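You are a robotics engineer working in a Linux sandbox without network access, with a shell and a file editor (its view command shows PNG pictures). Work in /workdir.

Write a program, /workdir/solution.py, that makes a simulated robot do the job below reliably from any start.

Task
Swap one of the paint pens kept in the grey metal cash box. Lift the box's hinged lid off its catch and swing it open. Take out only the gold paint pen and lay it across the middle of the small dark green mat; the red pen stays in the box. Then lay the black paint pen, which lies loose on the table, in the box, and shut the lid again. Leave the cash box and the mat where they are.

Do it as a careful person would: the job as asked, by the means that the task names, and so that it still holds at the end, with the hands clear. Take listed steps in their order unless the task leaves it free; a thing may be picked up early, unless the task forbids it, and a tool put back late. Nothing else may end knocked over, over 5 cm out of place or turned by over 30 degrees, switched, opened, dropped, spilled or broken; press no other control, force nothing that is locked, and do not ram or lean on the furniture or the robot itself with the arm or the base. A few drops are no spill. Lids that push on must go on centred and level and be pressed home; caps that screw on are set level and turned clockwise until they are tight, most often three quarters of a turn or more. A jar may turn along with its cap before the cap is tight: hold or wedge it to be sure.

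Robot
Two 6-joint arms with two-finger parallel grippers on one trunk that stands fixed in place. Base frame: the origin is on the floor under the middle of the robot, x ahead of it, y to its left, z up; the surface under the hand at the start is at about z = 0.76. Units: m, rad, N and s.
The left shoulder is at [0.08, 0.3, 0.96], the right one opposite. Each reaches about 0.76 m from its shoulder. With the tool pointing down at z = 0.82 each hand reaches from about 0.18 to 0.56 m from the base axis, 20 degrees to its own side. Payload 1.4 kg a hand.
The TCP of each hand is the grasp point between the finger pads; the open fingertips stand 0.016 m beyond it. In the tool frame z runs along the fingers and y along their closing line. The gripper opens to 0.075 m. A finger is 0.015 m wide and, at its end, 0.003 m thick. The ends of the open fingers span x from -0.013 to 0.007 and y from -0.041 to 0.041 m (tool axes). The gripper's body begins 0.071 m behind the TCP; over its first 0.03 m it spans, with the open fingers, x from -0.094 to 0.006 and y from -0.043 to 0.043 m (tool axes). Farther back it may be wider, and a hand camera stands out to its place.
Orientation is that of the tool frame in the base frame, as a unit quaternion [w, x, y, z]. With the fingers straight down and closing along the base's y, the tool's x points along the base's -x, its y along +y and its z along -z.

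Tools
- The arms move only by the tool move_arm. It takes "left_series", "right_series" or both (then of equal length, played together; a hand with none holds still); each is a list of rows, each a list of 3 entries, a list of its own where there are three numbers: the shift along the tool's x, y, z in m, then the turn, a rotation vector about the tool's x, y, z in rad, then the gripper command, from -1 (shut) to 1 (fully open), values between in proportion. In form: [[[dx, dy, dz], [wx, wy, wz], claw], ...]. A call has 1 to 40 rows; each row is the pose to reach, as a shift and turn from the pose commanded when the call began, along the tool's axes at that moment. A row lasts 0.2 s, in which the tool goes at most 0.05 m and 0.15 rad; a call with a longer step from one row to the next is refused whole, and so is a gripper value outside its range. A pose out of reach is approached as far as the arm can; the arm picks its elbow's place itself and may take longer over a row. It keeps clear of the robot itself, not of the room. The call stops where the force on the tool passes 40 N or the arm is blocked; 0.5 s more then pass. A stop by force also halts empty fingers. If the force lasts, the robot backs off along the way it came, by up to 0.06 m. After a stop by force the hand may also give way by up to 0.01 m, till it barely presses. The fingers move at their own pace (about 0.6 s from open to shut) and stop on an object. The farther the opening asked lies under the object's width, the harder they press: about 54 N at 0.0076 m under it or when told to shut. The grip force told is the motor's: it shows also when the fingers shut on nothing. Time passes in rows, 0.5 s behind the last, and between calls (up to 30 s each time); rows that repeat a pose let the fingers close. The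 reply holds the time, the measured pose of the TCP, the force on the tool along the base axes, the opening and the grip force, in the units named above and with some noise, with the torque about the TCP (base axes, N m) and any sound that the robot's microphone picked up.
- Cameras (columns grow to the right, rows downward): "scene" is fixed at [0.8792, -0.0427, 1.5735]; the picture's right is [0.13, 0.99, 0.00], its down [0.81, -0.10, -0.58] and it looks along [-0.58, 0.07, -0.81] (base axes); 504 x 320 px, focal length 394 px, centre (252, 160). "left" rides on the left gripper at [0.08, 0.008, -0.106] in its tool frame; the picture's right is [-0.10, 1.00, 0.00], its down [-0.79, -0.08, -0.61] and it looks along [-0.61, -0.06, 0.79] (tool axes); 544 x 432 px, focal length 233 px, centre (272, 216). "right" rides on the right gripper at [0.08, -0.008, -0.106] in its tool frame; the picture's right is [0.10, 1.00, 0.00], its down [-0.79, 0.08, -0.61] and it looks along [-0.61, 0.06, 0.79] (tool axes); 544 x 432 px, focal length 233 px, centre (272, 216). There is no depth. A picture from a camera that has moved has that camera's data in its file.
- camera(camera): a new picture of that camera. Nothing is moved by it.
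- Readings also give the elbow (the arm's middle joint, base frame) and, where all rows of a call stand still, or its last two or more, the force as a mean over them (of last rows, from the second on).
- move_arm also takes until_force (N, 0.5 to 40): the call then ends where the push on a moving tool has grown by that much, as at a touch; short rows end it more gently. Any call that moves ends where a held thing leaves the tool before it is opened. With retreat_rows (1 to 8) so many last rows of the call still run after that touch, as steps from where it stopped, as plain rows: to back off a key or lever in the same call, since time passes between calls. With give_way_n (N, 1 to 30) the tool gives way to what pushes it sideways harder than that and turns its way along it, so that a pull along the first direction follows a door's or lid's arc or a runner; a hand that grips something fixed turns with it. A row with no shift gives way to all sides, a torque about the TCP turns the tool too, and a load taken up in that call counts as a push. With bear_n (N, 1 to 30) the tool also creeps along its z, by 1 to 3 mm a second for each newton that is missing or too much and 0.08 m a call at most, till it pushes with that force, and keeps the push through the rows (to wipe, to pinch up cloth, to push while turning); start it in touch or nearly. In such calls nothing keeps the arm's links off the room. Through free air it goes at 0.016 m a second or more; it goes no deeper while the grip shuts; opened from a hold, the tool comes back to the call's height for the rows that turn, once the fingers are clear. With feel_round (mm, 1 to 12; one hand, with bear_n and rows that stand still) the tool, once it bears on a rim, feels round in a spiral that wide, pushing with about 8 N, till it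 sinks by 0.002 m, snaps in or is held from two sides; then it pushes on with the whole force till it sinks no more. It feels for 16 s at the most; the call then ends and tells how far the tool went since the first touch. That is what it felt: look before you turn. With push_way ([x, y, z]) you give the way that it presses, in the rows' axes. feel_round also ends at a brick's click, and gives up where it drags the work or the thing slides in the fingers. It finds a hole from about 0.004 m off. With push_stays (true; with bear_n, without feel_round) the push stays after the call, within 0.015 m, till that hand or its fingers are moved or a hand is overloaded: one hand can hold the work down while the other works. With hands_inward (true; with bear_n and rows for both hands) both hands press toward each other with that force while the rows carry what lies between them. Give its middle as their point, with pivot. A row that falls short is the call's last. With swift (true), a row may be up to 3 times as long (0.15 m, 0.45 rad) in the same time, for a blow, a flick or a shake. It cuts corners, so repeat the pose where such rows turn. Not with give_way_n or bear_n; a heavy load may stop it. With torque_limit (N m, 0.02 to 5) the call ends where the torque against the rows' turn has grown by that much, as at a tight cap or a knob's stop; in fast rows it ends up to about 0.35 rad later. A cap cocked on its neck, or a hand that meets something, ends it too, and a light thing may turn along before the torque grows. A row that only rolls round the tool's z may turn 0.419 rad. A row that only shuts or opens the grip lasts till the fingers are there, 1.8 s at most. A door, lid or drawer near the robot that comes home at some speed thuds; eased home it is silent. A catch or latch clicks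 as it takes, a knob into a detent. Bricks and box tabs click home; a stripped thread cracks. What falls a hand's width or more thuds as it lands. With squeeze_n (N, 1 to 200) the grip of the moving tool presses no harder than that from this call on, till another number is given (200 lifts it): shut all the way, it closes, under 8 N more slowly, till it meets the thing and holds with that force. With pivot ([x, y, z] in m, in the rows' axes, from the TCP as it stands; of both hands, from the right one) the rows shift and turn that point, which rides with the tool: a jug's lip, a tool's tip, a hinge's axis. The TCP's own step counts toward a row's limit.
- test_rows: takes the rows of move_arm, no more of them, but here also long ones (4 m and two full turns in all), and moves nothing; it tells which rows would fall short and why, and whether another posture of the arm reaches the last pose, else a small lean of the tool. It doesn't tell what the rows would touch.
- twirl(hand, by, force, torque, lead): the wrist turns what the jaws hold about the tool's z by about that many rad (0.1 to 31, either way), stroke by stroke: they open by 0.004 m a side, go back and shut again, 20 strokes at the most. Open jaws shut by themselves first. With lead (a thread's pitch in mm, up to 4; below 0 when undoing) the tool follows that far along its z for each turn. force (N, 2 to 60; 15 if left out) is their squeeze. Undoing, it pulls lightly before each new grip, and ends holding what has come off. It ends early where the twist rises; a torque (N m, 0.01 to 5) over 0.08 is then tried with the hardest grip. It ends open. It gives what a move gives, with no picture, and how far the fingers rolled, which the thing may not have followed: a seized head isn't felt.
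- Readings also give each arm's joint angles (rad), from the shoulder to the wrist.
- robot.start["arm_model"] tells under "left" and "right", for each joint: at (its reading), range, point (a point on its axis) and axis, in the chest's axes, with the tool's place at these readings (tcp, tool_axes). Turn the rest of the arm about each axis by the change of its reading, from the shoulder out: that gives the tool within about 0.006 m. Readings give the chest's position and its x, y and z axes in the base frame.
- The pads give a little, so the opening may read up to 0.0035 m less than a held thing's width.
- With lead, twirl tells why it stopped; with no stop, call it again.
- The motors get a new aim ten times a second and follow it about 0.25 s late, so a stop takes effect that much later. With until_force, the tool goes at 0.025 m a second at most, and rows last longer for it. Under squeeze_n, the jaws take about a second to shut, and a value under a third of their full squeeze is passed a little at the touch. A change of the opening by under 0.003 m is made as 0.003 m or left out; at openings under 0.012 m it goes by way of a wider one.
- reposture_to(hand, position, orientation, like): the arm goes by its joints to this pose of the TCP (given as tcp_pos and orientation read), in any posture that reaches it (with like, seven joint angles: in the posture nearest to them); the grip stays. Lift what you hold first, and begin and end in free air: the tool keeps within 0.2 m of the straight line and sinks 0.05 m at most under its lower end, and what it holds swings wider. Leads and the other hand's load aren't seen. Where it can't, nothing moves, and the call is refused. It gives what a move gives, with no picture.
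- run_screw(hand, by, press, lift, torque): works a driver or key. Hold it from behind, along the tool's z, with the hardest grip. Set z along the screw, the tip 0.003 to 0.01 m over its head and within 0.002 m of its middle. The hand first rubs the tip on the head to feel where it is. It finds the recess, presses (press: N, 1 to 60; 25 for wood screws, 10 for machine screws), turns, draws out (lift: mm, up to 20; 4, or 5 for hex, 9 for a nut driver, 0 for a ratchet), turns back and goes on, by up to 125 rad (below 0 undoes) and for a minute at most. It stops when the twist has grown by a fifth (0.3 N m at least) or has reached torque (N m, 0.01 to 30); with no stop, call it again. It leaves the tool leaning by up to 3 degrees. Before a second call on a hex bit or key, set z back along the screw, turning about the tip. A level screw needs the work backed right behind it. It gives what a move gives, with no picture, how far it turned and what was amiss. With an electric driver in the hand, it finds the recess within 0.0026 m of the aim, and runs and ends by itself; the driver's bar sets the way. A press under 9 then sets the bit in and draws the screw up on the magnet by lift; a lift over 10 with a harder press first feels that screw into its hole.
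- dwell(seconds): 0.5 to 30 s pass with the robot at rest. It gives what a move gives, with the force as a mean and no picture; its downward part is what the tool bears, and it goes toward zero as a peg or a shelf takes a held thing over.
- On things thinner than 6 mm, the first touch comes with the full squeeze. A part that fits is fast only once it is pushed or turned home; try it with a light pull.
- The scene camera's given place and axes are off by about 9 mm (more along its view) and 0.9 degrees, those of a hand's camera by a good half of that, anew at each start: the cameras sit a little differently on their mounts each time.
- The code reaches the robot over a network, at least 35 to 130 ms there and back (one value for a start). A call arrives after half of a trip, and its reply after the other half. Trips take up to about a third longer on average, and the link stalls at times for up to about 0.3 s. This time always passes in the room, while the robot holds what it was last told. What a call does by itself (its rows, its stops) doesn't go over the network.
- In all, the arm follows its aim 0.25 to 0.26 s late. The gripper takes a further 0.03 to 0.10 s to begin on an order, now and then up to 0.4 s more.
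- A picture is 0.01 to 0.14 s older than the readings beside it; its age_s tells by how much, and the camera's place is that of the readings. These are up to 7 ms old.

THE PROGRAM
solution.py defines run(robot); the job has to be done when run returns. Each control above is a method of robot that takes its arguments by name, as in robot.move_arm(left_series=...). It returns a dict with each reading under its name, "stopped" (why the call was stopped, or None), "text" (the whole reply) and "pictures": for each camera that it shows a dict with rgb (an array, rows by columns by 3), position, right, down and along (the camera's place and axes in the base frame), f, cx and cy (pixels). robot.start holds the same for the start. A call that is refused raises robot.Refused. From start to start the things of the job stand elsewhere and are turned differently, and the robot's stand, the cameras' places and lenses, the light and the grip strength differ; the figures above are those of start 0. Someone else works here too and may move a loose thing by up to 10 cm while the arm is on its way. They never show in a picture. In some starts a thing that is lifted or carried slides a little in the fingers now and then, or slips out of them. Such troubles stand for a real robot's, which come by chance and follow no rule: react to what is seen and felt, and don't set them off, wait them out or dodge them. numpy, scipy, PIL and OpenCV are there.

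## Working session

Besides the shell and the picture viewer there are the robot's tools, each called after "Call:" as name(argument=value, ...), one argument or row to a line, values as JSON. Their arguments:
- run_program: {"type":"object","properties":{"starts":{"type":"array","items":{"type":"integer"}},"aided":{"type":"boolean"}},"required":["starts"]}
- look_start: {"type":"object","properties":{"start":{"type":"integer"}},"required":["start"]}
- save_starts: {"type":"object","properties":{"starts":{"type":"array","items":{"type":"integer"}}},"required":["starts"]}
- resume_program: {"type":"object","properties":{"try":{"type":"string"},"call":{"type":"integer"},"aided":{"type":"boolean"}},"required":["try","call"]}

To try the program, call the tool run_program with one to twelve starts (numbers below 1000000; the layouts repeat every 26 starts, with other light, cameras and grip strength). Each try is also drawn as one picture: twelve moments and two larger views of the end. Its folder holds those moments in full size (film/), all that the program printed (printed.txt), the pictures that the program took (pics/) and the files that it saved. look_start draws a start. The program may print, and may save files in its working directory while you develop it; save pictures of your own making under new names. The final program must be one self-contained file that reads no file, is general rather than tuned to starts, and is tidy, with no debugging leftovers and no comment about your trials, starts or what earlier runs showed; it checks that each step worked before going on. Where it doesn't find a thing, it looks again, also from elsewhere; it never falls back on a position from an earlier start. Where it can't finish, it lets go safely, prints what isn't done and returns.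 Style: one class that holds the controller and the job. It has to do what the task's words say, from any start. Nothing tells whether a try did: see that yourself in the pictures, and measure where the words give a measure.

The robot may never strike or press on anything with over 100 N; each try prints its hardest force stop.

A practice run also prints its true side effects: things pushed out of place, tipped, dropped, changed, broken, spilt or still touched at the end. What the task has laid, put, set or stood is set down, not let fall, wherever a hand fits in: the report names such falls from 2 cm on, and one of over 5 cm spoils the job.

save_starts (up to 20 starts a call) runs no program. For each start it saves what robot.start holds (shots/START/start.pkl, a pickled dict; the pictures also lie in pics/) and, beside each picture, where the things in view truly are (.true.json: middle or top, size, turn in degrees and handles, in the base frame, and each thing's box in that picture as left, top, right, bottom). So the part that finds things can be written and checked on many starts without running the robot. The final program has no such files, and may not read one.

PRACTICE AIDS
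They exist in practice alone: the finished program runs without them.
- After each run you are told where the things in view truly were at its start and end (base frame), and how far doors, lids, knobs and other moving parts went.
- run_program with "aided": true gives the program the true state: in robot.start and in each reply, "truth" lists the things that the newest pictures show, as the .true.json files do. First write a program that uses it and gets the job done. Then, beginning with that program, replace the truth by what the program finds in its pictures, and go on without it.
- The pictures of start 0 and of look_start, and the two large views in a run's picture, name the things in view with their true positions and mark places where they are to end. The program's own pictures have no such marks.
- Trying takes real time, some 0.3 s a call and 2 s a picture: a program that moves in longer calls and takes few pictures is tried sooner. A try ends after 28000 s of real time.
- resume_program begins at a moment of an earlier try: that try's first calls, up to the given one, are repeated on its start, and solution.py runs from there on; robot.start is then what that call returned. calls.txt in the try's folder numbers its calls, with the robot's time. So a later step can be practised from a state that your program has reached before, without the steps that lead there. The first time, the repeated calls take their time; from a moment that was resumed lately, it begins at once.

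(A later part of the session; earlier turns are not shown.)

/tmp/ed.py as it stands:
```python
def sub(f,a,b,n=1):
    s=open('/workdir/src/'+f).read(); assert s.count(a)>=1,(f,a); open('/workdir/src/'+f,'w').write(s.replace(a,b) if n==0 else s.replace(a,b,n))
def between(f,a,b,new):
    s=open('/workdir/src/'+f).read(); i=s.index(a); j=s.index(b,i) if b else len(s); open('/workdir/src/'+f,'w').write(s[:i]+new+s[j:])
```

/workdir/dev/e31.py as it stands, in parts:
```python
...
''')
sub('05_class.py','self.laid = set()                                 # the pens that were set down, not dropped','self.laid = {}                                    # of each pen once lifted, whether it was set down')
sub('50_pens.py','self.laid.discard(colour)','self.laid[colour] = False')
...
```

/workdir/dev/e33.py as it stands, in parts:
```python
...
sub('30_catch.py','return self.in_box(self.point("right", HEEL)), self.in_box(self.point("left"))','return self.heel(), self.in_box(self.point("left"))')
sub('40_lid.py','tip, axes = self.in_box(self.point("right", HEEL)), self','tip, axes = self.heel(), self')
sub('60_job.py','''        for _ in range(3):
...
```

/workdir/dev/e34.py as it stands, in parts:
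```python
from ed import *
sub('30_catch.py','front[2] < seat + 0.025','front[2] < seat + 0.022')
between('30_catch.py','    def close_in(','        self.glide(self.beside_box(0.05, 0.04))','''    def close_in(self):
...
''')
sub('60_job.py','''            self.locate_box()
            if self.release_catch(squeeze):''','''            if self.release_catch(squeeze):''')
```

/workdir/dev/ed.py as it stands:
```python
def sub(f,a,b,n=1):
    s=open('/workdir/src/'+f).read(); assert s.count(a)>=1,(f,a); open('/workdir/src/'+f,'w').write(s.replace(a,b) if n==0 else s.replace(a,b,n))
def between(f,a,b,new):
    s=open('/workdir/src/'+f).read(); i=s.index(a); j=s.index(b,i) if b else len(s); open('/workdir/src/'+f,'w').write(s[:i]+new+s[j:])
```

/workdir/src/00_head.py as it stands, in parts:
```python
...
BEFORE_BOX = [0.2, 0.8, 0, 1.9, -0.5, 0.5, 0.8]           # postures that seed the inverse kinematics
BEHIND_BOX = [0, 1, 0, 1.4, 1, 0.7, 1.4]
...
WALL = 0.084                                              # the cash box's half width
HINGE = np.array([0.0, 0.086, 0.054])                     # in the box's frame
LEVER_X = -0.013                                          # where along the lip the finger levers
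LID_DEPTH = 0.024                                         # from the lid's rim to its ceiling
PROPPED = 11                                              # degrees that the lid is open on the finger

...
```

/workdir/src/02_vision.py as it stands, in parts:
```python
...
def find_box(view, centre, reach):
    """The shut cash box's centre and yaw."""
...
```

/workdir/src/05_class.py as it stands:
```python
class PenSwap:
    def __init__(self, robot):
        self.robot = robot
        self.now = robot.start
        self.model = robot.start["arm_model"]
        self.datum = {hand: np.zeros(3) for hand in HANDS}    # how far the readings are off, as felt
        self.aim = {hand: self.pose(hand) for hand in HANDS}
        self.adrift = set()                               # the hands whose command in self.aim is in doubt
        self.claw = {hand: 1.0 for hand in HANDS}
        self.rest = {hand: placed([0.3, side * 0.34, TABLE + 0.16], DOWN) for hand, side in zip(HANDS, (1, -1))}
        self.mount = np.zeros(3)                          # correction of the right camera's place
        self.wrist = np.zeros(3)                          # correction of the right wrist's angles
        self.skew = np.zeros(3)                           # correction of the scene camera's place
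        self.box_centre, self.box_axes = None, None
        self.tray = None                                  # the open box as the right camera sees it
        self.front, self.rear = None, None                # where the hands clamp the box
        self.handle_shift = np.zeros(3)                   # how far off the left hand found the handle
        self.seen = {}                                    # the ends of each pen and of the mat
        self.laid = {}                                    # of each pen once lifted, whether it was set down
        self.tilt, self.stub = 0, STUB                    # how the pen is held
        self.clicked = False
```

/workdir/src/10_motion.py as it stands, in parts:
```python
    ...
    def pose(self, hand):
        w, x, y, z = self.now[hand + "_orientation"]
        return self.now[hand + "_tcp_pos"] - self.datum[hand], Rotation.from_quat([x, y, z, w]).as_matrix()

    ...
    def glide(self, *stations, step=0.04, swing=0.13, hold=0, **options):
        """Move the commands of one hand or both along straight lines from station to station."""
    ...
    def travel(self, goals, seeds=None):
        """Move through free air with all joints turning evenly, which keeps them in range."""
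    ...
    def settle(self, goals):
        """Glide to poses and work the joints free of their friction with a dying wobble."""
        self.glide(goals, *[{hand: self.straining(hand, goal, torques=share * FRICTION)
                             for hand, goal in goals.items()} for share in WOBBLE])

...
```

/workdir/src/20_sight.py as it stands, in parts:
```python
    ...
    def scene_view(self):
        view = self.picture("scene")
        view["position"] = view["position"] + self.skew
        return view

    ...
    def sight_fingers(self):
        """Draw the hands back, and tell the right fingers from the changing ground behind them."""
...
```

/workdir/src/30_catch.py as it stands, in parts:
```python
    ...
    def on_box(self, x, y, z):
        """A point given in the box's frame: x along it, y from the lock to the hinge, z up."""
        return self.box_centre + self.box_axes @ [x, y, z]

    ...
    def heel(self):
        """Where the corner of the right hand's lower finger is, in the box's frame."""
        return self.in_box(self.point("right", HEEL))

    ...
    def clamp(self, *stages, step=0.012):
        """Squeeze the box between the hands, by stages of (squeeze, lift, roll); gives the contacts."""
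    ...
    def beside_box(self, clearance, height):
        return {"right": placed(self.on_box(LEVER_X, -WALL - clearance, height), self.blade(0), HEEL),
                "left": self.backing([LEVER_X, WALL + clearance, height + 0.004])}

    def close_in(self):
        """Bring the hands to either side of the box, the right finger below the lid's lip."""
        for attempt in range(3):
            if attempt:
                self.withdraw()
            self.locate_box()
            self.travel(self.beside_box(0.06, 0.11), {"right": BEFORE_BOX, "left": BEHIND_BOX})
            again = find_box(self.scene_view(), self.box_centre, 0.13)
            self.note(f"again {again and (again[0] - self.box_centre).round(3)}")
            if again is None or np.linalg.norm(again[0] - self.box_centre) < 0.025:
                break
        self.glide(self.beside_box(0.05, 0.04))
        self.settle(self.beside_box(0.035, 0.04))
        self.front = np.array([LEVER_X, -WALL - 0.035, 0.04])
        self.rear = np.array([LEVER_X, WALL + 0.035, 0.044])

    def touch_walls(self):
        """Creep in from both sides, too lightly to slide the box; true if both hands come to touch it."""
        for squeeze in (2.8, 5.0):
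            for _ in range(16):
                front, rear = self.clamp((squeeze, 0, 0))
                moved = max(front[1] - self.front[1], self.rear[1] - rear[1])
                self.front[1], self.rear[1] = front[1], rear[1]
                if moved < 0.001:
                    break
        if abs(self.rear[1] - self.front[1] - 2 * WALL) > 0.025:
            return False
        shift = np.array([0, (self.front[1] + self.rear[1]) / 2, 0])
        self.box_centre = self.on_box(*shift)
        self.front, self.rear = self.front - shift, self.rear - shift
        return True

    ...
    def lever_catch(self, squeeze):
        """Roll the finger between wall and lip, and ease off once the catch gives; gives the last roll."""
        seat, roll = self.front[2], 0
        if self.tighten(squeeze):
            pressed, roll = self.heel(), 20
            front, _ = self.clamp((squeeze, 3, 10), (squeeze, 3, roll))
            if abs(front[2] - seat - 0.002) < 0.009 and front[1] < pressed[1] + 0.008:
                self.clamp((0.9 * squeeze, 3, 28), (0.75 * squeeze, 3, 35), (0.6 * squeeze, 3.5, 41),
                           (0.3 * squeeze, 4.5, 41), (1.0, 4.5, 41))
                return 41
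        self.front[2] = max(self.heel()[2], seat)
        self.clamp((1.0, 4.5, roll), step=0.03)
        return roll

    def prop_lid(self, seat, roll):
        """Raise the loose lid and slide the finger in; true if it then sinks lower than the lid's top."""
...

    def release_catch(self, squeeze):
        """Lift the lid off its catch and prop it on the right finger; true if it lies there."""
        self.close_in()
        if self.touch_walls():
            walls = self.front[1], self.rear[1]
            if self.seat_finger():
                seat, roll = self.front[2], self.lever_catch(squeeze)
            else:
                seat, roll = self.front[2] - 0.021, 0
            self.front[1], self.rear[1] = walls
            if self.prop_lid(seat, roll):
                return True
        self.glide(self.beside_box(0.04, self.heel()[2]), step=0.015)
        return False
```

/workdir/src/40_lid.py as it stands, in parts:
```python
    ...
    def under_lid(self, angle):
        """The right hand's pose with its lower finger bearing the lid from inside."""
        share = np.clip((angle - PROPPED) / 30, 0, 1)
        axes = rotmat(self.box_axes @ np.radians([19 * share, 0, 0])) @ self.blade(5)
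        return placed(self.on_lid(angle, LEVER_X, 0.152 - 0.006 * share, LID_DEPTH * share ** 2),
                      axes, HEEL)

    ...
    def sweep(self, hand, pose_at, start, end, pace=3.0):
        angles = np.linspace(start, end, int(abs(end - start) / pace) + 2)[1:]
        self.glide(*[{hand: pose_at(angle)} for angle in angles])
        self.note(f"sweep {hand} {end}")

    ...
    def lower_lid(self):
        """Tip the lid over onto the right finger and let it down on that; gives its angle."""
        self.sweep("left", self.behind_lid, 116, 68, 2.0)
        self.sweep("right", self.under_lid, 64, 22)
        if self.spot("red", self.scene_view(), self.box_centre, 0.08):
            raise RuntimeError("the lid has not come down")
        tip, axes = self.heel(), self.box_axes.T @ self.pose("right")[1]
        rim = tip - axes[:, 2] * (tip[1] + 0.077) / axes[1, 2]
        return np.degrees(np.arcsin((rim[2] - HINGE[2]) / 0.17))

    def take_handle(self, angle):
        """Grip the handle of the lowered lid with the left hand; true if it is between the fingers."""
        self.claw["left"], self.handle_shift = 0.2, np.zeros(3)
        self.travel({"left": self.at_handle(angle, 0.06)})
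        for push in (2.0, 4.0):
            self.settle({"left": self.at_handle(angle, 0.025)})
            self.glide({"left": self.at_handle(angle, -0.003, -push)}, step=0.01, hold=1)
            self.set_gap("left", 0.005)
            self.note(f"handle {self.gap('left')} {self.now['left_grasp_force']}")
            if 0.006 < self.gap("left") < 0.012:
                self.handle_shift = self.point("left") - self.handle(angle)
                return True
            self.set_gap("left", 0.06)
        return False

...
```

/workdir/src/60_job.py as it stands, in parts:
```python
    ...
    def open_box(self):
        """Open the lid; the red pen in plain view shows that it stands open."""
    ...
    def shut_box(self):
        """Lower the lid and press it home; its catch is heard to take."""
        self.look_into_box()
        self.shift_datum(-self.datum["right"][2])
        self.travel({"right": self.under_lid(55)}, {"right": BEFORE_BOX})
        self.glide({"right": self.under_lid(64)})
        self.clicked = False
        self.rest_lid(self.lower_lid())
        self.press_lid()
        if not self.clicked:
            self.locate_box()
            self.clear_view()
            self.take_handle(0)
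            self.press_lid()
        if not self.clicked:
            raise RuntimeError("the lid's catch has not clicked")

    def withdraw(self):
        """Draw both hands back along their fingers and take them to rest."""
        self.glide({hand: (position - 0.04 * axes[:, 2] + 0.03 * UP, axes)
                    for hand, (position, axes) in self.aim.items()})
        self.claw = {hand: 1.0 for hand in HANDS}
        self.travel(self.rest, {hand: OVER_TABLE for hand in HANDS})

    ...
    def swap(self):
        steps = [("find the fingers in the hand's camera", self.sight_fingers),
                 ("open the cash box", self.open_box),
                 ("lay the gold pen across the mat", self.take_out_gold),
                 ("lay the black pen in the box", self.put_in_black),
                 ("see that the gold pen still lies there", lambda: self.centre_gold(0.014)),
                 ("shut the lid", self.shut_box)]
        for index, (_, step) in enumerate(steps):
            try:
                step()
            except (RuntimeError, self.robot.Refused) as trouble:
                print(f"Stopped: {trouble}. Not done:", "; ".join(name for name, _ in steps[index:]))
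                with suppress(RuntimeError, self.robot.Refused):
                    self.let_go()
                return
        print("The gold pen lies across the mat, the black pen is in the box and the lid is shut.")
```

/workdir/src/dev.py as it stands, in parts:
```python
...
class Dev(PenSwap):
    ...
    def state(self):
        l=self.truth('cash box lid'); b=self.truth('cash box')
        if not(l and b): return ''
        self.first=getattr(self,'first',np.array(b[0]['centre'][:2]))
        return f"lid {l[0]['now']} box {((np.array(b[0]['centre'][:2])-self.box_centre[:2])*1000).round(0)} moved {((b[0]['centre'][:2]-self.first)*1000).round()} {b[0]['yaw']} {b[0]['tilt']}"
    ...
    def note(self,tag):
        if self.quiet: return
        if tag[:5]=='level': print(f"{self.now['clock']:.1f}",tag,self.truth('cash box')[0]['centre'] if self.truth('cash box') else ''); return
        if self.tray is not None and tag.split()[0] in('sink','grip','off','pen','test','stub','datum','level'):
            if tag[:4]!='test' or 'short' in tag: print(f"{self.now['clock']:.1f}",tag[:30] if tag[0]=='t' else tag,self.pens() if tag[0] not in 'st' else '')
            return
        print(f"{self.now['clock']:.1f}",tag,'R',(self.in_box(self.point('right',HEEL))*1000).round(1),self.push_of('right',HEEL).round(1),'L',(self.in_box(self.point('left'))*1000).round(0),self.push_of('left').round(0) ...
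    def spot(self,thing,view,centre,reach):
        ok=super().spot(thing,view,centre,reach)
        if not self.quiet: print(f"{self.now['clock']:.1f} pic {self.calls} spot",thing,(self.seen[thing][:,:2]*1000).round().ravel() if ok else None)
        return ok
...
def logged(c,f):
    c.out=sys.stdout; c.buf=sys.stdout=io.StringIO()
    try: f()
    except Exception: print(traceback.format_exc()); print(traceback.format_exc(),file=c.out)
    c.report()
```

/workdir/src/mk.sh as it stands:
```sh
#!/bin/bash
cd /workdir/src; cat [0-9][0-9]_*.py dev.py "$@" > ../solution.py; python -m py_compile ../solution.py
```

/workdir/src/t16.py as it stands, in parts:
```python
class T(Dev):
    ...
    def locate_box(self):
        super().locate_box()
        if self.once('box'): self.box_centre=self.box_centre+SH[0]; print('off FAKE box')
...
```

```bash
cd /workdir/dev; python - <<'EOF'
from ed import *
sub('30_catch.py','''        self.front[2] = max(self.heel()[2], seat)
        self.clamp((1.0, 4.5, roll), step=0.03)
        return roll
''','''        self.front[1:] = self.heel()[1], max(self.heel()[2], seat)
        self.clamp((1.0, 3.0, roll), (1.0, 3.0, 0), step=0.03)
        return 0
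''')
sub('30_catch.py','''    def release_catch(self, squeeze):''','''    def follow_box(self):
        """Feel with the left hand how far the levering has slid the box."""
        wall, moved = self.rear[1], np.inf
        while moved > 0.001 and self.rear[1] > wall - 0.05:
            _, rear = self.clamp((2.8, 0, 5))
            moved, self.rear[1] = self.rear[1] - rear[1], rear[1]
        self.box_centre = self.on_box(0, self.rear[1] - wall, 0)
        self.note(f"off follow {self.rear[1] - wall:.4f}")

    def release_catch(self, squeeze):''')
sub('30_catch.py','''            if self.prop_lid(seat, roll):
                return True
''','''            if self.prop_lid(seat, roll):
                self.follow_box()
                return True
''')
between('40_lid.py','''        self.sweep("left", self.behind_lid, 116, 68, 2.0)''','''    def take_handle''','''        for start, end in ((116, 68), (68, 56)):
            self.glide({"right": self.under_lid(end - 4)})
            self.sweep("left", self.behind_lid, start, end, 2.0)
            self.sweep("right", self.under_lid, end - 4, 22)
            if not self.spot("red", self.scene_view(), self.box_centre, 0.08):
                tip, axes = self.heel(), self.box_axes.T @ self.pose("right")[1]
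                rim = tip - axes[:, 2] * (tip[1] + 0.077) / axes[1, 2]
                return np.degrees(np.arcsin((rim[2] - HINGE[2]) / 0.17))
        raise RuntimeError("the lid has not come down")

''')
sub('60_job.py','''        self.glide({"right": self.under_lid(64)})
''','')
EOF
cd ../src; cat > t19.py <<'EOF'
class T(Dev):
    tries=0
    def release_catch(self,squeeze):
        self.tries+=1
        ok=super().release_catch(SQ if self.tries==1 else squeeze); print('PROP',ok,self.state()); return ok
def run(robot):
    c=T(robot)
    def f(): c.sight_fingers(); c.open_box(); print('PROP end',c.state())
    logged(c,f); print('\n'.join(l[:150] for l in c.buf.getvalue().split('\n') if 'PROP' in l or '(1.0, 0, 5)' in l or ', 3, 20)' in l or '(1.0, 3.0, 0)' in l))
SQ=21
EOF
./mk.sh t19.py
```

```text
(no output)
```

Call:
run_program(
  starts=[53,54,60,63,65,74],
  aided=true,
)

```text
start 53: the program ran to its end; ended at 61 s after 44 calls; force stops 0; side effects: none; picture: runs/067_start53/film.png
truly, at the start (base frame, m): cash box lid middle [0.52, 0.048, 0.836], turned to -0.0 degrees (shut 0.0, open 105.0); paint pen middle [0.486, 0.033, 0.77], turned -90.0 degrees; small craft mat middle [0.491, -0.358, 0.761], turned -77.0 degrees; paint pen middle [0.386, -0.13, 0.766], turned -90.0 degrees; paint pen cap middle [0.333, -0.131, 0.766], turned -90.0 degrees; 35 dollar hang tag middle [0.395, 0.537, 0.76], turned 180.0 degrees; 50 dollar hang tag middle [0.452, 0.537, 0.76], turned -177.0 degrees; 25 dollar hang tag middle [0.338, 0.537, 0.76], turned 177.0 degrees; tape backing middle [0.624, -0.186, 0.76], its own corners [[0.66, -0.166, 0.76], [0.586, -0.17, 0.76], [0.588, -0.206, 0.76], [0.663, -0.202, 0.76]], 100% lying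 open; cash box middle [0.52, 0.05, 0.786], turned 0.0 degrees; tape backing middle [0.677, -0.293, 0.76], its own corners [[0.68, -0.266, 0.76], [0.653, -0.28, 0.76], [0.674, -0.319, 0.76], [0.701, -0.305, 0.76]], 100% lying open; ribbon offcut middle [0.69, -0.417, 0.762]; packed bath pouf middle [0.696, 0.467, 0.815], turned -86.0 degrees; fern gift bag middle [0.736, 0.451, 0.861]; body mist bottle middle [0.75, 0.409, 0.855], turned -85.0 degrees; bottle cap middle [0.744, 0.484, 0.914], turned -83.0 degrees
truly, at the end (base frame, m): cash box lid middle [0.522, 0.179, 0.894], turned to 105.0 degrees (shut 0.0, open 105.0); paint pen middle [0.49, 0.031, 0.77], turned -89.0 degrees; small craft mat middle [0.491, -0.358, 0.761], turned -77.0 degrees; paint pen middle [0.386, -0.13, 0.766], turned -90.0 degrees; cash box top [0.524, 0.049, 0.764], turned 1.0 degrees; paint pen cap middle [0.438, 0.029, 0.77], turned -89.0 degrees; paint pen cap middle [0.487, 0.048, 0.77], turned -89.0 degrees; cash box middle [0.524, 0.049, 0.786], turned 1.0 degrees; paint pen middle [0.54, 0.05, 0.77], turned -89.0 degrees; paint pen cap middle [0.333, -0.131, 0.766], turned -90.0 degrees; tape backing middle [0.624, -0.186, 0.76], its own corners [[0.66, -0.166, 0.76], [0.586, -0.17, 0.76], [0.588, -0.206, 0.76], [0.663, -0.202, 0.76]], 100% lying open; tape roll middle [0.711, -0.08, 0.769], turned -90.0 degrees; body mist bottle middle [0.75, 0.409, 0.855], turned -85.0 degrees; packed bath pouf middle [0.696, 0.467, 0.815], turned -86.0 degrees; 25 dollar price card middle [0.75, -0.023, 0.761], its own corners [[0.743, 0.027, 0.76], [0.71, -0.055, 0.76], [0.757, -0.074, 0.76], [0.791, 0.008, 0.76]], 100% lying open; 35 dollar price card middle [0.755, -0.028, 0.762],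 its own corners [[0.743, 0.021, 0.761], [0.719, -0.064, 0.761], [0.768, -0.078, 0.76], [0.792, 0.007, 0.761]], 100% lying open
truly, parts that move: cash box lid turns from 0 (shut) to 105 (open) degrees: -0 at the start, -0 to 105 on the way, 105 at the end
8.3 again [ 0.003 -0.001  0.   ] R [ -14.8 -143.5  101.6] [ 0.4 -0.4  1.7] L [-15. 143. 117.] [1. 0. 0.] lid -0.0 box [ 2. -9.] moved [0. 0.] 0.0 0
40.5 off follow -0.0012 R [-14.8 -63.4  82.7] [0.1 2.7 1.2] L [-16.  81.  39.] [ 1. -3.  0.] lid 6.3 box [ 4. -2.] moved [ 2. -2.] 1.0 0
30.1 clamp (21, 3, 20) R [-13.4 -63.1  84.6] [-0.4 17.5  2.5] L [-19.  75.  35.] [ -0. -20.  -2.] lid 6.5 box [ 4. -3.] moved [ 2. -2.] 1.0 0
32.9 clamp (1.0, 3.0, 0) R [-14.4 -63.3  91.1] [0.  1.  3.2] L [-16.  81.  36.] [ 0. -2.  1.] lid 8.9 box [ 4. -3.] moved [ 2. -2.] 1.0 0
38.9 clamp (1.0, 0, 5) R [-14.4 -65.4  83.1] [-0.   1.1  1.1] L [-17.  81.  38.] [ 0. -0.  1.] lid 6.5 box [ 4. -3.] moved [ 2. -2.] 1.0 0
PROP True lid 6.3 box [ 4. -2.] moved [ 2. -2.] 1.0 0
PROP end lid 105.0 box [ 5. -1.] moved [ 3. -1.] 1.0 0

start 54: the program ran to its end; ended at 64 s after 44 calls; force stops 0; side effects: none; picture: runs/067_start54/film.png
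truly, at the start (base frame, m): cash box lid middle [0.52, 0.098, 0.836], turned to -0.0 degrees (shut 0.0, open 105.0); small craft mat middle [0.541, -0.217, 0.761], turned -78.0 degrees; paint pen middle [0.386, -0.08, 0.766], turned -90.0 degrees; paint pen cap middle [0.333, -0.081, 0.766], turned -90.0 degrees; cash box middle [0.52, 0.1, 0.786], turned 0.0 degrees; tape backing middle [0.624, -0.136, 0.76], its own corners [[0.66, -0.116, 0.76], [0.586, -0.12, 0.76], [0.588, -0.156, 0.76], [0.663, -0.152, 0.76]], 100% lying open; tape backing middle [0.677, -0.243, 0.76], its own corners [[0.68, -0.216, 0.76], [0.653, -0.23, 0.76], [0.674, -0.269, 0.76], [0.701, -0.255, 0.76]], 100% lying open; 35 dollar hang tag middle [0.395, 0.587, 0.76], turned 180.0 degrees; 50 dollar hang tag middle [0.452, 0.587, 0.76], turned -177.0 degrees; ribbon offcut middle [0.69, -0.367, 0.762]; water glass middle [0.35, -0.633, 0.813], turned -90.0 degrees; paper scrap middle [0.683, -0.502, 0.761], its own corners [[0.729, -0.466, 0.76], [0.624, -0.5, 0.76], [0.636, -0.538, 0.76], [0.741, -0.504, 0.76]], 100% lying open; packed bath pouf middle [0.696, 0.517, 0.815], turned -86.0 degrees; fern gift bow middle [0.703, 0.491, 0.986], turned -88.0 degrees; body mist bottle middle [0.75, 0.459, 0.855], turned -85.0 degrees; fern gift bag middle [0.736, 0.501, 0.861]
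truly, at the end (base frame, m): cash box lid middle [0.522, 0.245, 0.894], turned to 105.0 degrees (shut 0.0, open 105.0); paint pen middle [0.494, 0.096, 0.77], turned -88.0 degrees; small craft mat middle [0.541, -0.217, 0.761], turned -78.0 degrees; paint pen middle [0.386, -0.08, 0.766], turned -90.0 degrees; cash box top [0.527, 0.115, 0.764], turned 2.0 degrees; paint pen cap middle [0.442, 0.093, 0.77], turned -88.0 degrees; paint pen cap middle [0.491, 0.112, 0.77], turned -88.0 degrees; cash box middle [0.527, 0.115, 0.786], turned 2.0 degrees; paint pen middle [0.543, 0.115, 0.77], turned -88.0 degrees; paint pen cap middle [0.333, -0.081, 0.766], turned -90.0 degrees; fern gift bow middle [0.703, 0.491, 0.986], turned -88.0 degrees; tape backing middle [0.624, -0.136, 0.76], its own corners [[0.66, -0.116, 0.76], [0.586, -0.12, 0.76], [0.588, -0.156, 0.76], [0.663, -0.152, 0.76]], 100% lying open; tape roll middle [0.711, -0.03, 0.769], turned -90.0 degrees; body mist bottle middle [0.75, 0.459, 0.855], turned -85.0 degrees; packed bath pouf middle [0.696, 0.517, 0.815], turned -86.0 degrees; fern gift bag front handle middle [0.721, 0.495, 1.003], turned -88.0 degrees
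truly, parts that move: cash box lid turns from 0 (shut) to 105 (open) degrees: -0 at the start, -0 to 105 on the way, 105 at the end
8.6 again [ 0.002 -0.     0.   ] R [ -14.9 -145.1  102.5] [0.4 0.2 1.4] L [-14. 144. 114.] [0. 0. 0.] lid -0.0 box [  5. -16.] moved [0. 0.] 0.0 0
43.0 off follow 0.0027 R [-11.5 -70.   78.4] [-0.4  3.   1.3] L [-14.  82.  39.] [ 0. -3.  0.] lid 5.4 box [ 9. -2.] moved [4. 5.] 3.0 0
31.8 clamp (21, 3, 20) R [ -9.9 -73.9  73. ] [ 0.2 21.5  1.1] L [-19.  76.  35.] [  1. -21.  -2.] lid 1.2 box [ 6. -4.] moved [1. 1.] 2.0 0
42.2 clamp (1.0, 0, 5) R [-11.  -68.7  78.6] [-0.2  2.   1. ] L [-14.  86.  39.] [ 1. -2.  0.] lid 5.5 box [9. 0.] moved [4. 5.] 3.0 0
PROP True lid 5.4 box [ 9. -2.] moved [4. 5.] 3.0 0
PROP end lid 105.0 box [10.  8.] moved [ 5. 15.] 2.0 0

start 60: the program ran to its end; ended at 62 s after 41 calls; force stops 0; side effects: none; picture: runs/067_start60/film.png
truly, at the start (base frame, m): cash box lid middle [0.47, 0.098, 0.836], turned to -0.0 degrees (shut 0.0, open 105.0); small craft mat middle [0.474, -0.069, 0.761], turned -46.0 degrees; paint pen middle [0.336, -0.08, 0.766], turned -90.0 degrees; cash box middle [0.47, 0.1, 0.786], turned 0.0 degrees; tape backing middle [0.627, -0.243, 0.76], its own corners [[0.63, -0.216, 0.76], [0.603, -0.23, 0.76], [0.624, -0.269, 0.76], [0.651, -0.255, 0.76]], 100% lying open; tape backing middle [0.574, -0.136, 0.76], its own corners [[0.61, -0.116, 0.76], [0.536, -0.12, 0.76], [0.538, -0.156, 0.76], [0.613, -0.152, 0.76]], 100% lying open; paint pen cap middle [0.283, -0.081, 0.766], turned -90.0 degrees; ribbon offcut middle [0.64, -0.367, 0.762]; 50 dollar hang tag middle [0.402, 0.587, 0.76], turned -177.0 degrees; paper scrap middle [0.633, -0.502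, 0.761], its own corners [[0.679, -0.466, 0.76], [0.574, -0.5, 0.76], [0.586, -0.538, 0.76], [0.691, -0.504, 0.76]], 100% lying open; packed bath pouf middle [0.646, 0.517, 0.815], turned -86.0 degrees; fern gift bow middle [0.653, 0.491, 0.986], turned -88.0 degrees; body mist bottle middle [0.7, 0.459, 0.855], turned -85.0 degrees; fern gift bag middle [0.686, 0.501, 0.861]; water glass middle [0.3, -0.633, 0.813], turned -90.0 degrees; cellophane sleeve middle [0.724, -0.162, 0.76], its own corners [[0.84, -0.147, 0.76], [0.672, -0.058, 0.76], [0.608, -0.177, 0.76], [0.776, -0.266, 0.76]], 100% lying open
truly, at the end (base frame, m): cash box lid middle [0.491, 0.232, 0.894], turned to 105.0 degrees (shut 0.0, open 105.0); paint pen middle [0.455, 0.084, 0.77], turned -91.0 degrees; small craft mat middle [0.474, -0.069, 0.761], turned -46.0 degrees; paint pen middle [0.336, -0.08, 0.766], turned -90.0 degrees; cash box top [0.489, 0.102, 0.764], turned -1.0 degrees; paint pen cap middle [0.402, 0.084, 0.77], turned -91.0 degrees; paint pen cap middle [0.452, 0.096, 0.77], turned -91.0 degrees; cash box middle [0.489, 0.102, 0.786], turned -1.0 degrees; paint pen middle [0.505, 0.097, 0.77], turned -91.0 degrees; paint pen cap middle [0.283, -0.081, 0.766], turned -90.0 degrees; fern gift bow middle [0.653, 0.491, 0.986], turned -88.0 degrees; tape backing middle [0.574, -0.136, 0.76], its own corners [[0.61, -0.116, 0.76], [0.536, -0.12, 0.76], [0.538, -0.156, 0.76], [0.613, -0.152, 0.76]], 100% lying open; tape roll middle [0.661, -0.03, 0.769], turned -90.0 degrees; body mist bottle middle [0.7, 0.459, 0.855], turned -85.0 degrees; packed bath pouf middle [0.646, 0.517, 0.815], turned -86.0 degrees; fern gift bag middle [0.686, 0.501, 0.861]
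truly, parts that move: cash box lid turns from 0 (shut) to 105 (open) degrees: -0 at the start, -0 to 105 on the way, 105 at the end
8.7 again [ 0.    -0.001  0.   ] R [ -13.5 -143.2  103.8] [ 0.4 -0.4  1.5] L [-14. 143. 115.] [0. 1. 1.] lid -0.0 box [-1. -4.] moved [0. 0.] 0.0 0
40.9 off follow 0.0008 R [-15.2 -68.8  61.7] [-0.3  2.   1.5] L [-15.  85.  38.] [ 0. -3.  1.] lid 4.7 box [18. -6.] moved [19. -1.] 0.0 0
30.9 clamp (21, 3, 20) R [-17.9 -79.1  57. ] [ 2.2 24.6 -1.1] L [-17.  82.  33.] [ -0. -21.  -2.] lid 1.3 box [ 0. -2.] moved [1. 2.] -1.0 0
40.1 clamp (1.0, 0, 5) R [-14.8 -68.7  61.9] [-0.3  0.4  1.6] L [-15.  86.  38.] [ 0. -1.  1.] lid 4.9 box [18. -5.] moved [19. -1.] 0.0 0
PROP True lid 4.7 box [18. -6.] moved [19. -1.] 0.0 0
PROP end lid 105.0 box [18. -3.] moved [19.  2.] -1.0 0

start 63: the program ran to its end; ended at 63 s after 46 calls; force stops 0; side effects: none; picture: runs/067_start63/film.png
truly, at the start (base frame, m): cash box lid middle [0.47, 0.098, 0.836], turned to -0.0 degrees (shut 0.0, open 105.0); small craft mat middle [0.465, -0.062, 0.761], turned 30.0 degrees; paint pen middle [0.336, -0.08, 0.766], turned -90.0 degrees; cash box middle [0.47, 0.1, 0.786], turned 0.0 degrees; tape backing middle [0.627, -0.243, 0.76], its own corners [[0.63, -0.216, 0.76], [0.603, -0.23, 0.76], [0.624, -0.269, 0.76], [0.651, -0.255, 0.76]], 100% lying open; tape backing middle [0.574, -0.136, 0.76], its own corners [[0.61, -0.116, 0.76], [0.536, -0.12, 0.76], [0.538, -0.156, 0.76], [0.613, -0.152, 0.76]], 100% lying open; paint pen cap middle [0.283, -0.081, 0.766], turned -90.0 degrees; ribbon offcut middle [0.64, -0.367, 0.762]; 50 dollar hang tag middle [0.402, 0.587, 0.76], turned -177.0 degrees; 35 dollar hang tag middle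 [0.345, 0.587, 0.76], turned 180.0 degrees; paper scrap middle [0.633, -0.502, 0.761], its own corners [[0.679, -0.466, 0.76], [0.574, -0.5, 0.76], [0.586, -0.538, 0.76], [0.691, -0.504, 0.76]], 100% lying open; packed bath pouf middle [0.646, 0.517, 0.815], turned -86.0 degrees; fern gift bow middle [0.653, 0.491, 0.986], turned -88.0 degrees; body mist bottle middle [0.7, 0.459, 0.855], turned -85.0 degrees; clear cap middle [0.7, 0.459, 0.934], turned -85.0 degrees; fern gift bag middle [0.686, 0.501, 0.861]
truly, at the end (base frame, m): cash box lid middle [0.469, 0.239, 0.894], turned to 105.0 degrees (shut 0.0, open 105.0); paint pen middle [0.446, 0.089, 0.77], turned -86.0 degrees; small craft mat middle [0.465, -0.062, 0.761], turned 30.0 degrees; paint pen middle [0.336, -0.08, 0.766], turned -90.0 degrees; cash box top [0.478, 0.109, 0.764], turned 4.0 degrees; paint pen cap middle [0.393, 0.085, 0.77], turned -86.0 degrees; paint pen cap middle [0.442, 0.106, 0.77], turned -86.0 degrees; cash box middle [0.478, 0.109, 0.786], turned 4.0 degrees; paint pen middle [0.494, 0.11, 0.77], turned -86.0 degrees; paint pen cap middle [0.283, -0.081, 0.766], turned -90.0 degrees; fern gift bow middle [0.653, 0.491, 0.986], turned -88.0 degrees; tape backing middle [0.574, -0.136, 0.76], its own corners [[0.61, -0.116, 0.76], [0.536, -0.12, 0.76], [0.538, -0.156, 0.76], [0.613, -0.152, 0.76]], 100% lying open; tape roll middle [0.661, -0.03, 0.769], turned -90.0 degrees; clear cap middle [0.7, 0.459, 0.934], turned -85.0 degrees; body mist bottle middle [0.7, 0.459, 0.855], turned -85.0 degrees; packed bath pouf middle [0.646, 0.517, 0.815], turned -86.0 degrees
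truly, parts that move: cash box lid turns from 0 (shut) to 105 (open) degrees: -0 at the start, -0 to 105 on the way, 105 at the end
8.6 again [ 0.001 -0.     0.   ] R [ -12.9 -143.3  105.1] [ 0.5 -0.3  1.6] L [-15. 143. 116.] [1. 1. 1.] lid -0.0 box [  3. -23.] moved [0. 0.] 0.0 0
42.6 off follow 0.0036 R [-10.8 -66.9  73.7] [-0.6  2.4  1.5] L [-15.  79.  37.] [ 0. -4.  1.] lid 5.2 box [ 7. -6.] moved [4. 6.] 3.0 0
32.0 clamp (21, 3, 20) R [ -7.2 -73.6  70.3] [ 0.9 23.6 -0.5] L [-19.  75.  36.] [  1. -21.  -2.] lid 0.8 box [ 3. -8.] moved [0. 1.] 2.0 0
41.8 clamp (1.0, 0, 5) R [-10.6 -63.7  73.4] [-0.6  0.8  1.5] L [-15.  83.  37.] [ 0. -2.  1.] lid 5.2 box [ 7. -3.] moved [4. 6.] 3.0 0
PROP True lid 5.2 box [ 7. -6.] moved [4. 6.] 3.0 0
PROP end lid 105.0 box [10. -3.] moved [7. 9.] 4.0 0

start 65: the program ran to its end; ended at 61 s after 40 calls; force stops 0; side effects: none; picture: runs/067_start65/film.png
truly, at the start (base frame, m): cash box lid middle [0.47, 0.048, 0.836], turned to -0.0 degrees (shut 0.0, open 105.0); small craft mat middle [0.467, -0.333, 0.761], turned -62.0 degrees; paint pen middle [0.336, -0.13, 0.766], turned -90.0 degrees; paint pen cap middle [0.283, -0.131, 0.766], turned -90.0 degrees; tape backing middle [0.574, -0.186, 0.76], its own corners [[0.61, -0.166, 0.76], [0.536, -0.17, 0.76], [0.538, -0.206, 0.76], [0.613, -0.202, 0.76]], 100% lying open; tape backing middle [0.627, -0.293, 0.76], its own corners [[0.63, -0.266, 0.76], [0.603, -0.28, 0.76], [0.624, -0.319, 0.76], [0.651, -0.305, 0.76]], 100% lying open; 50 dollar hang tag middle [0.402, 0.537, 0.76], turned -177.0 degrees; 35 dollar hang tag middle [0.345, 0.537, 0.76], turned 180.0 degrees; cash box middle [0.47, 0.05, 0.786], turned 0.0 degrees; ribbon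 offcut middle [0.64, -0.417, 0.762]; packed bath pouf middle [0.646, 0.467, 0.815], turned -86.0 degrees; fern gift bow middle [0.653, 0.441, 0.986], turned -88.0 degrees; body mist bottle middle [0.7, 0.409, 0.855], turned -85.0 degrees; fern gift bag middle [0.686, 0.451, 0.861]; bottle cap middle [0.694, 0.484, 0.914], turned -83.0 degrees; shower gel bottle middle [0.694, 0.484, 0.837], turned -83.0 degrees
truly, at the end (base frame, m): cash box lid middle [0.491, 0.186, 0.894], turned to 105.0 degrees (shut 0.0, open 105.0); paint pen middle [0.452, 0.039, 0.77], turned -92.0 degrees; small craft mat middle [0.467, -0.333, 0.761], turned -62.0 degrees; paint pen middle [0.336, -0.13, 0.766], turned -90.0 degrees; cash box top [0.486, 0.056, 0.764], turned -2.0 degrees; paint pen cap middle [0.399, 0.04, 0.77], turned -92.0 degrees; paint pen cap middle [0.45, 0.056, 0.77], turned -92.0 degrees; cash box middle [0.486, 0.056, 0.786], turned -2.0 degrees; paint pen middle [0.502, 0.055, 0.77], turned -92.0 degrees; paint pen cap middle [0.283, -0.131, 0.766], turned -90.0 degrees; fern gift bow middle [0.653, 0.441, 0.986], turned -88.0 degrees; tape roll middle [0.661, -0.08, 0.769], turned -90.0 degrees; tape backing middle [0.574, -0.186, 0.76], its own corners [[0.61, -0.166, 0.76], [0.536, -0.17, 0.76], [0.538, -0.206, 0.76], [0.613, -0.202, 0.76]], 100% lying open; body mist bottle middle [0.7, 0.409, 0.855], turned -85.0 degrees; packed bath pouf middle [0.646, 0.467, 0.815], turned -86.0 degrees; 25 dollar price card middle [0.7, -0.023, 0.761], its own corners [[0.693, 0.027, 0.76], [0.66, -0.055, 0.76], [0.707, -0.074, 0.76], [0.741, 0.008, 0.76]], 100% lying open
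truly, parts that move: cash box lid turns from 0 (shut) to 105 (open) degrees: -0 at the start, -0 to 105 on the way, 105 at the end
8.6 again [ 0.    -0.001  0.   ] R [ -13.2 -143.7  106. ] [ 0.5 -0.1  1. ] L [-16. 143. 114.] [1. 0. 1.] lid -0.0 box [-1.  3.] moved [0. 0.] 0.0 0
40.1 off follow 0.0022 R [-13.1 -69.9  62.4] [-0.4  2.5  1.6] L [-16.  84.  35.] [ 0. -3.  1.] lid 5.3 box [15. -4.] moved [16.  2.] -1.0 0
30.2 clamp (21, 3, 20) R [-22.2 -74.2  54.8] [ 2.1 23.  -0. ] L [-15.  83.  29.] [ -1. -20.  -1.] lid 1.7 box [-4.  1.] moved [-3.  5.] -2.0 0
39.0 clamp (1.0, 0, 5) R [-12.2 -68.5  63.1] [-0.3  1.2  1.7] L [-16.  87.  34.] [-0. -1.  2.] lid 5.6 box [15. -2.] moved [16.  2.] -1.0 0
PROP True lid 5.3 box [15. -4.] moved [16.  2.] -1.0 0
PROP end lid 105.0 box [15.  0.] moved [16.  6.] -2.0 0

start 74: the program ran to its end; ended at 59 s after 41 calls; force stops 0; side effects: none; picture: runs/067_start74/film.png
truly, at the start (base frame, m): cash box lid middle [0.52, 0.048, 0.836], turned to -0.0 degrees (shut 0.0, open 105.0); paint pen middle [0.486, 0.033, 0.77], turned -90.0 degrees; small craft mat middle [0.434, -0.24, 0.761], turned -35.0 degrees; paint pen middle [0.386, -0.13, 0.766], turned -90.0 degrees; paint pen cap middle [0.333, -0.131, 0.766], turned -90.0 degrees; 35 dollar hang tag middle [0.395, 0.537, 0.76], turned 180.0 degrees; 50 dollar hang tag middle [0.452, 0.537, 0.76], turned -177.0 degrees; 25 dollar hang tag middle [0.338, 0.537, 0.76], turned 177.0 degrees; tape backing middle [0.624, -0.186, 0.76], its own corners [[0.66, -0.166, 0.76], [0.586, -0.17, 0.76], [0.588, -0.206, 0.76], [0.663, -0.202, 0.76]], 100% lying open; cash box middle [0.52, 0.05, 0.786], turned 0.0 degrees; tape backing middle [0.677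, -0.293, 0.76], its own corners [[0.68, -0.266, 0.76], [0.653, -0.28, 0.76], [0.674, -0.319, 0.76], [0.701, -0.305, 0.76]], 100% lying open; ribbon offcut middle [0.69, -0.417, 0.762]; fern gift bow middle [0.703, 0.441, 0.986], turned -88.0 degrees; fern gift bag middle [0.736, 0.451, 0.861]; bottle cap middle [0.744, 0.484, 0.914], turned -83.0 degrees; water glass middle [0.35, -0.683, 0.813], turned -90.0 degrees
truly, at the end (base frame, m): cash box lid middle [0.539, 0.15, 0.894], turned to 105.0 degrees (shut 0.0, open 105.0); paint pen middle [0.495, 0.0, 0.77], turned -94.0 degrees; small craft mat middle [0.434, -0.24, 0.761], turned -35.0 degrees; paint pen middle [0.386, -0.13, 0.766], turned -90.0 degrees; cash box top [0.531, 0.021, 0.764], turned -4.0 degrees; paint pen cap middle [0.442, 0.003, 0.77], turned -94.0 degrees; paint pen cap middle [0.493, 0.017, 0.77], turned -94.0 degrees; cash box middle [0.531, 0.021, 0.786], turned -4.0 degrees; paint pen middle [0.546, 0.015, 0.77], turned -94.0 degrees; tape backing middle [0.624, -0.186, 0.76], its own corners [[0.66, -0.166, 0.76], [0.586, -0.17, 0.76], [0.588, -0.206, 0.76], [0.663, -0.202, 0.76]], 100% lying open; tape roll middle [0.711, -0.08, 0.769], turned -90.0 degrees; fern gift bow middle [0.703, 0.441, 0.986], turned -88.0 degrees; 25 dollar price card middle [0.75, -0.023, 0.761], its own corners [[0.743, 0.027, 0.76], [0.71, -0.055, 0.76], [0.757, -0.074, 0.76], [0.791, 0.008, 0.76]], 100% lying open; 35 dollar price card middle [0.755, -0.028, 0.762], its own corners [[0.743, 0.021, 0.761], [0.719, -0.064, 0.761], [0.768, -0.078, 0.76], [0.792, 0.007, 0.761]], 100% lying open; 50 dollar price card middle [0.76, -0.034, 0.762], its own corners [[0.744, 0.015, 0.762], [0.726, -0.072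, 0.761], [0.776, -0.082, 0.76], [0.794, 0.005, 0.761]], 100% lying open; fern gift bag middle [0.736, 0.451, 0.861]
truly, parts that move: cash box lid turns from 0 (shut) to 105 (open) degrees: -0 at the start, -0 to 105 on the way, 105 at the end
8.1 again [ 0.    -0.001  0.   ] R [ -14.6 -143.6  104.6] [ 0.1 -0.3  0.7] L [-16. 146. 114.] [ 0. -1.  0.] lid -0.0 box [-3.  6.] moved [0. 0.] 0.0 0
38.1 off follow -0.0250 R [-19.3 -41.9  60. ] [0.2 1.9 1. ] L [-17.  86.  37.] [ 0. -3. -0.] lid 8.6 box [ 8. -3.] moved [ 11. -27.] -3.0 0
25.5 clamp (21, 3, 20) R [-21.8 -79.2  50.6] [ 2.4 23.5 -0. ] L [-17.  83.  31.] [  0. -21.  -2.] lid 1.5 box [-2.  1.] moved [1. 2.] -1.0 0
34.2 clamp (1.0, 0, 5) R [-18.4 -67.7  60.7] [0.4 0.5 1.3] L [-16.  82.  40.] [-0.  1.  1.] lid 8.8 box [  8. -28.] moved [ 11. -27.] -3.0 0
PROP True lid 8.6 box [ 8. -3.] moved [ 11. -27.] -3.0 0
PROP end lid 105.0 box [ 8. -5.] moved [ 11. -29.] -4.0 0
```

```bash
cd /workdir/dev; python - <<'EOF'
from ed import *
between('30_catch.py','''    def close_in(self):''','''    def touch_walls''','''    def close_in(self, height):
        """Bring the hands to either side of the box, at a height over the table."""
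        for attempt in range(3):
            if attempt:
                self.withdraw()
            self.locate_box()
            self.travel(self.beside_box(0.06, 0.11), {"right": BEFORE_BOX, "left": BEHIND_BOX})
            again = find_box(self.scene_view(), self.box_centre, 0.13)
            self.note(f"again {again and (again[0] - self.box_centre).round(3)}")
            if again is None or np.linalg.norm(again[0] - self.box_centre) < 0.025:
                break
        self.glide(self.beside_box(0.05, height))
        self.settle(self.beside_box(0.035, height))
        self.front = np.array([LEVER_X, -WALL - 0.035, height])
        self.rear = np.array([LEVER_X, WALL + 0.035, height + 0.004])

''')
sub('30_catch.py','''        self.close_in()
        if self.touch_walls():
''','''        self.close_in(0.04)
        if self.touch_walls():
            self.home = self.box_centre if self.home is None else self.home
''')
sub('05_class.py','''        self.tray = None ''','''        self.home = None                                  # the box's centre when it was first touched
        self.tray = None ''')
sub('60_job.py','''    def withdraw(self):''','''    def slide_back(self):
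        """If the levering has slid the box noticeably, take it back between the hands."""
        if np.linalg.norm(self.home - self.box_centre) < SLID:
            return
        self.close_in(0.056)
        if self.touch_walls():
            self.clamp((8, 0, 0))
            self.box_centre = self.box_centre + 1.25 * (self.home - self.box_centre)
            self.clamp((8, 0, 0), (8, 0, 0), (0, 0, 0))
        self.glide(self.beside_box(0.04, 0.06), step=0.015)
        self.withdraw()

    def withdraw(self):''')
sub('60_job.py','''                 ("shut the lid", self.shut_box)]''','''                 ("shut the lid", self.shut_box),
                 ("see that the box stands where it stood", self.slide_back)]''')
sub('00_head.py','''PROPPED = 11 ''','''SLID = 0.018                                              # the box is put back if it has slid farther
PROPPED = 11 ''')
EOF
cd ../src; cat > t20.py <<'EOF'
class T(Dev):
    tries=0
    def release_catch(self,squeeze):
        self.tries+=1
        ok=super().release_catch(SQ if self.tries==1 else squeeze); print('off PROP',ok,self.state()); return ok
    def slide_back(self):
        print('off home',self.home,self.box_centre); super().slide_back(); print('off end',self.state())
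def run(robot):
    c=T(robot); logged(c,c.swap); print('\n'.join(l[:150] for l in c.buf.getvalue().split('\n') if '(8, 0, 0)' in l or '(0, 0, 0)' in l))
SQ=21; SLID=0.0
EOF
./mk.sh t20.py
```

```text
(no output)
```

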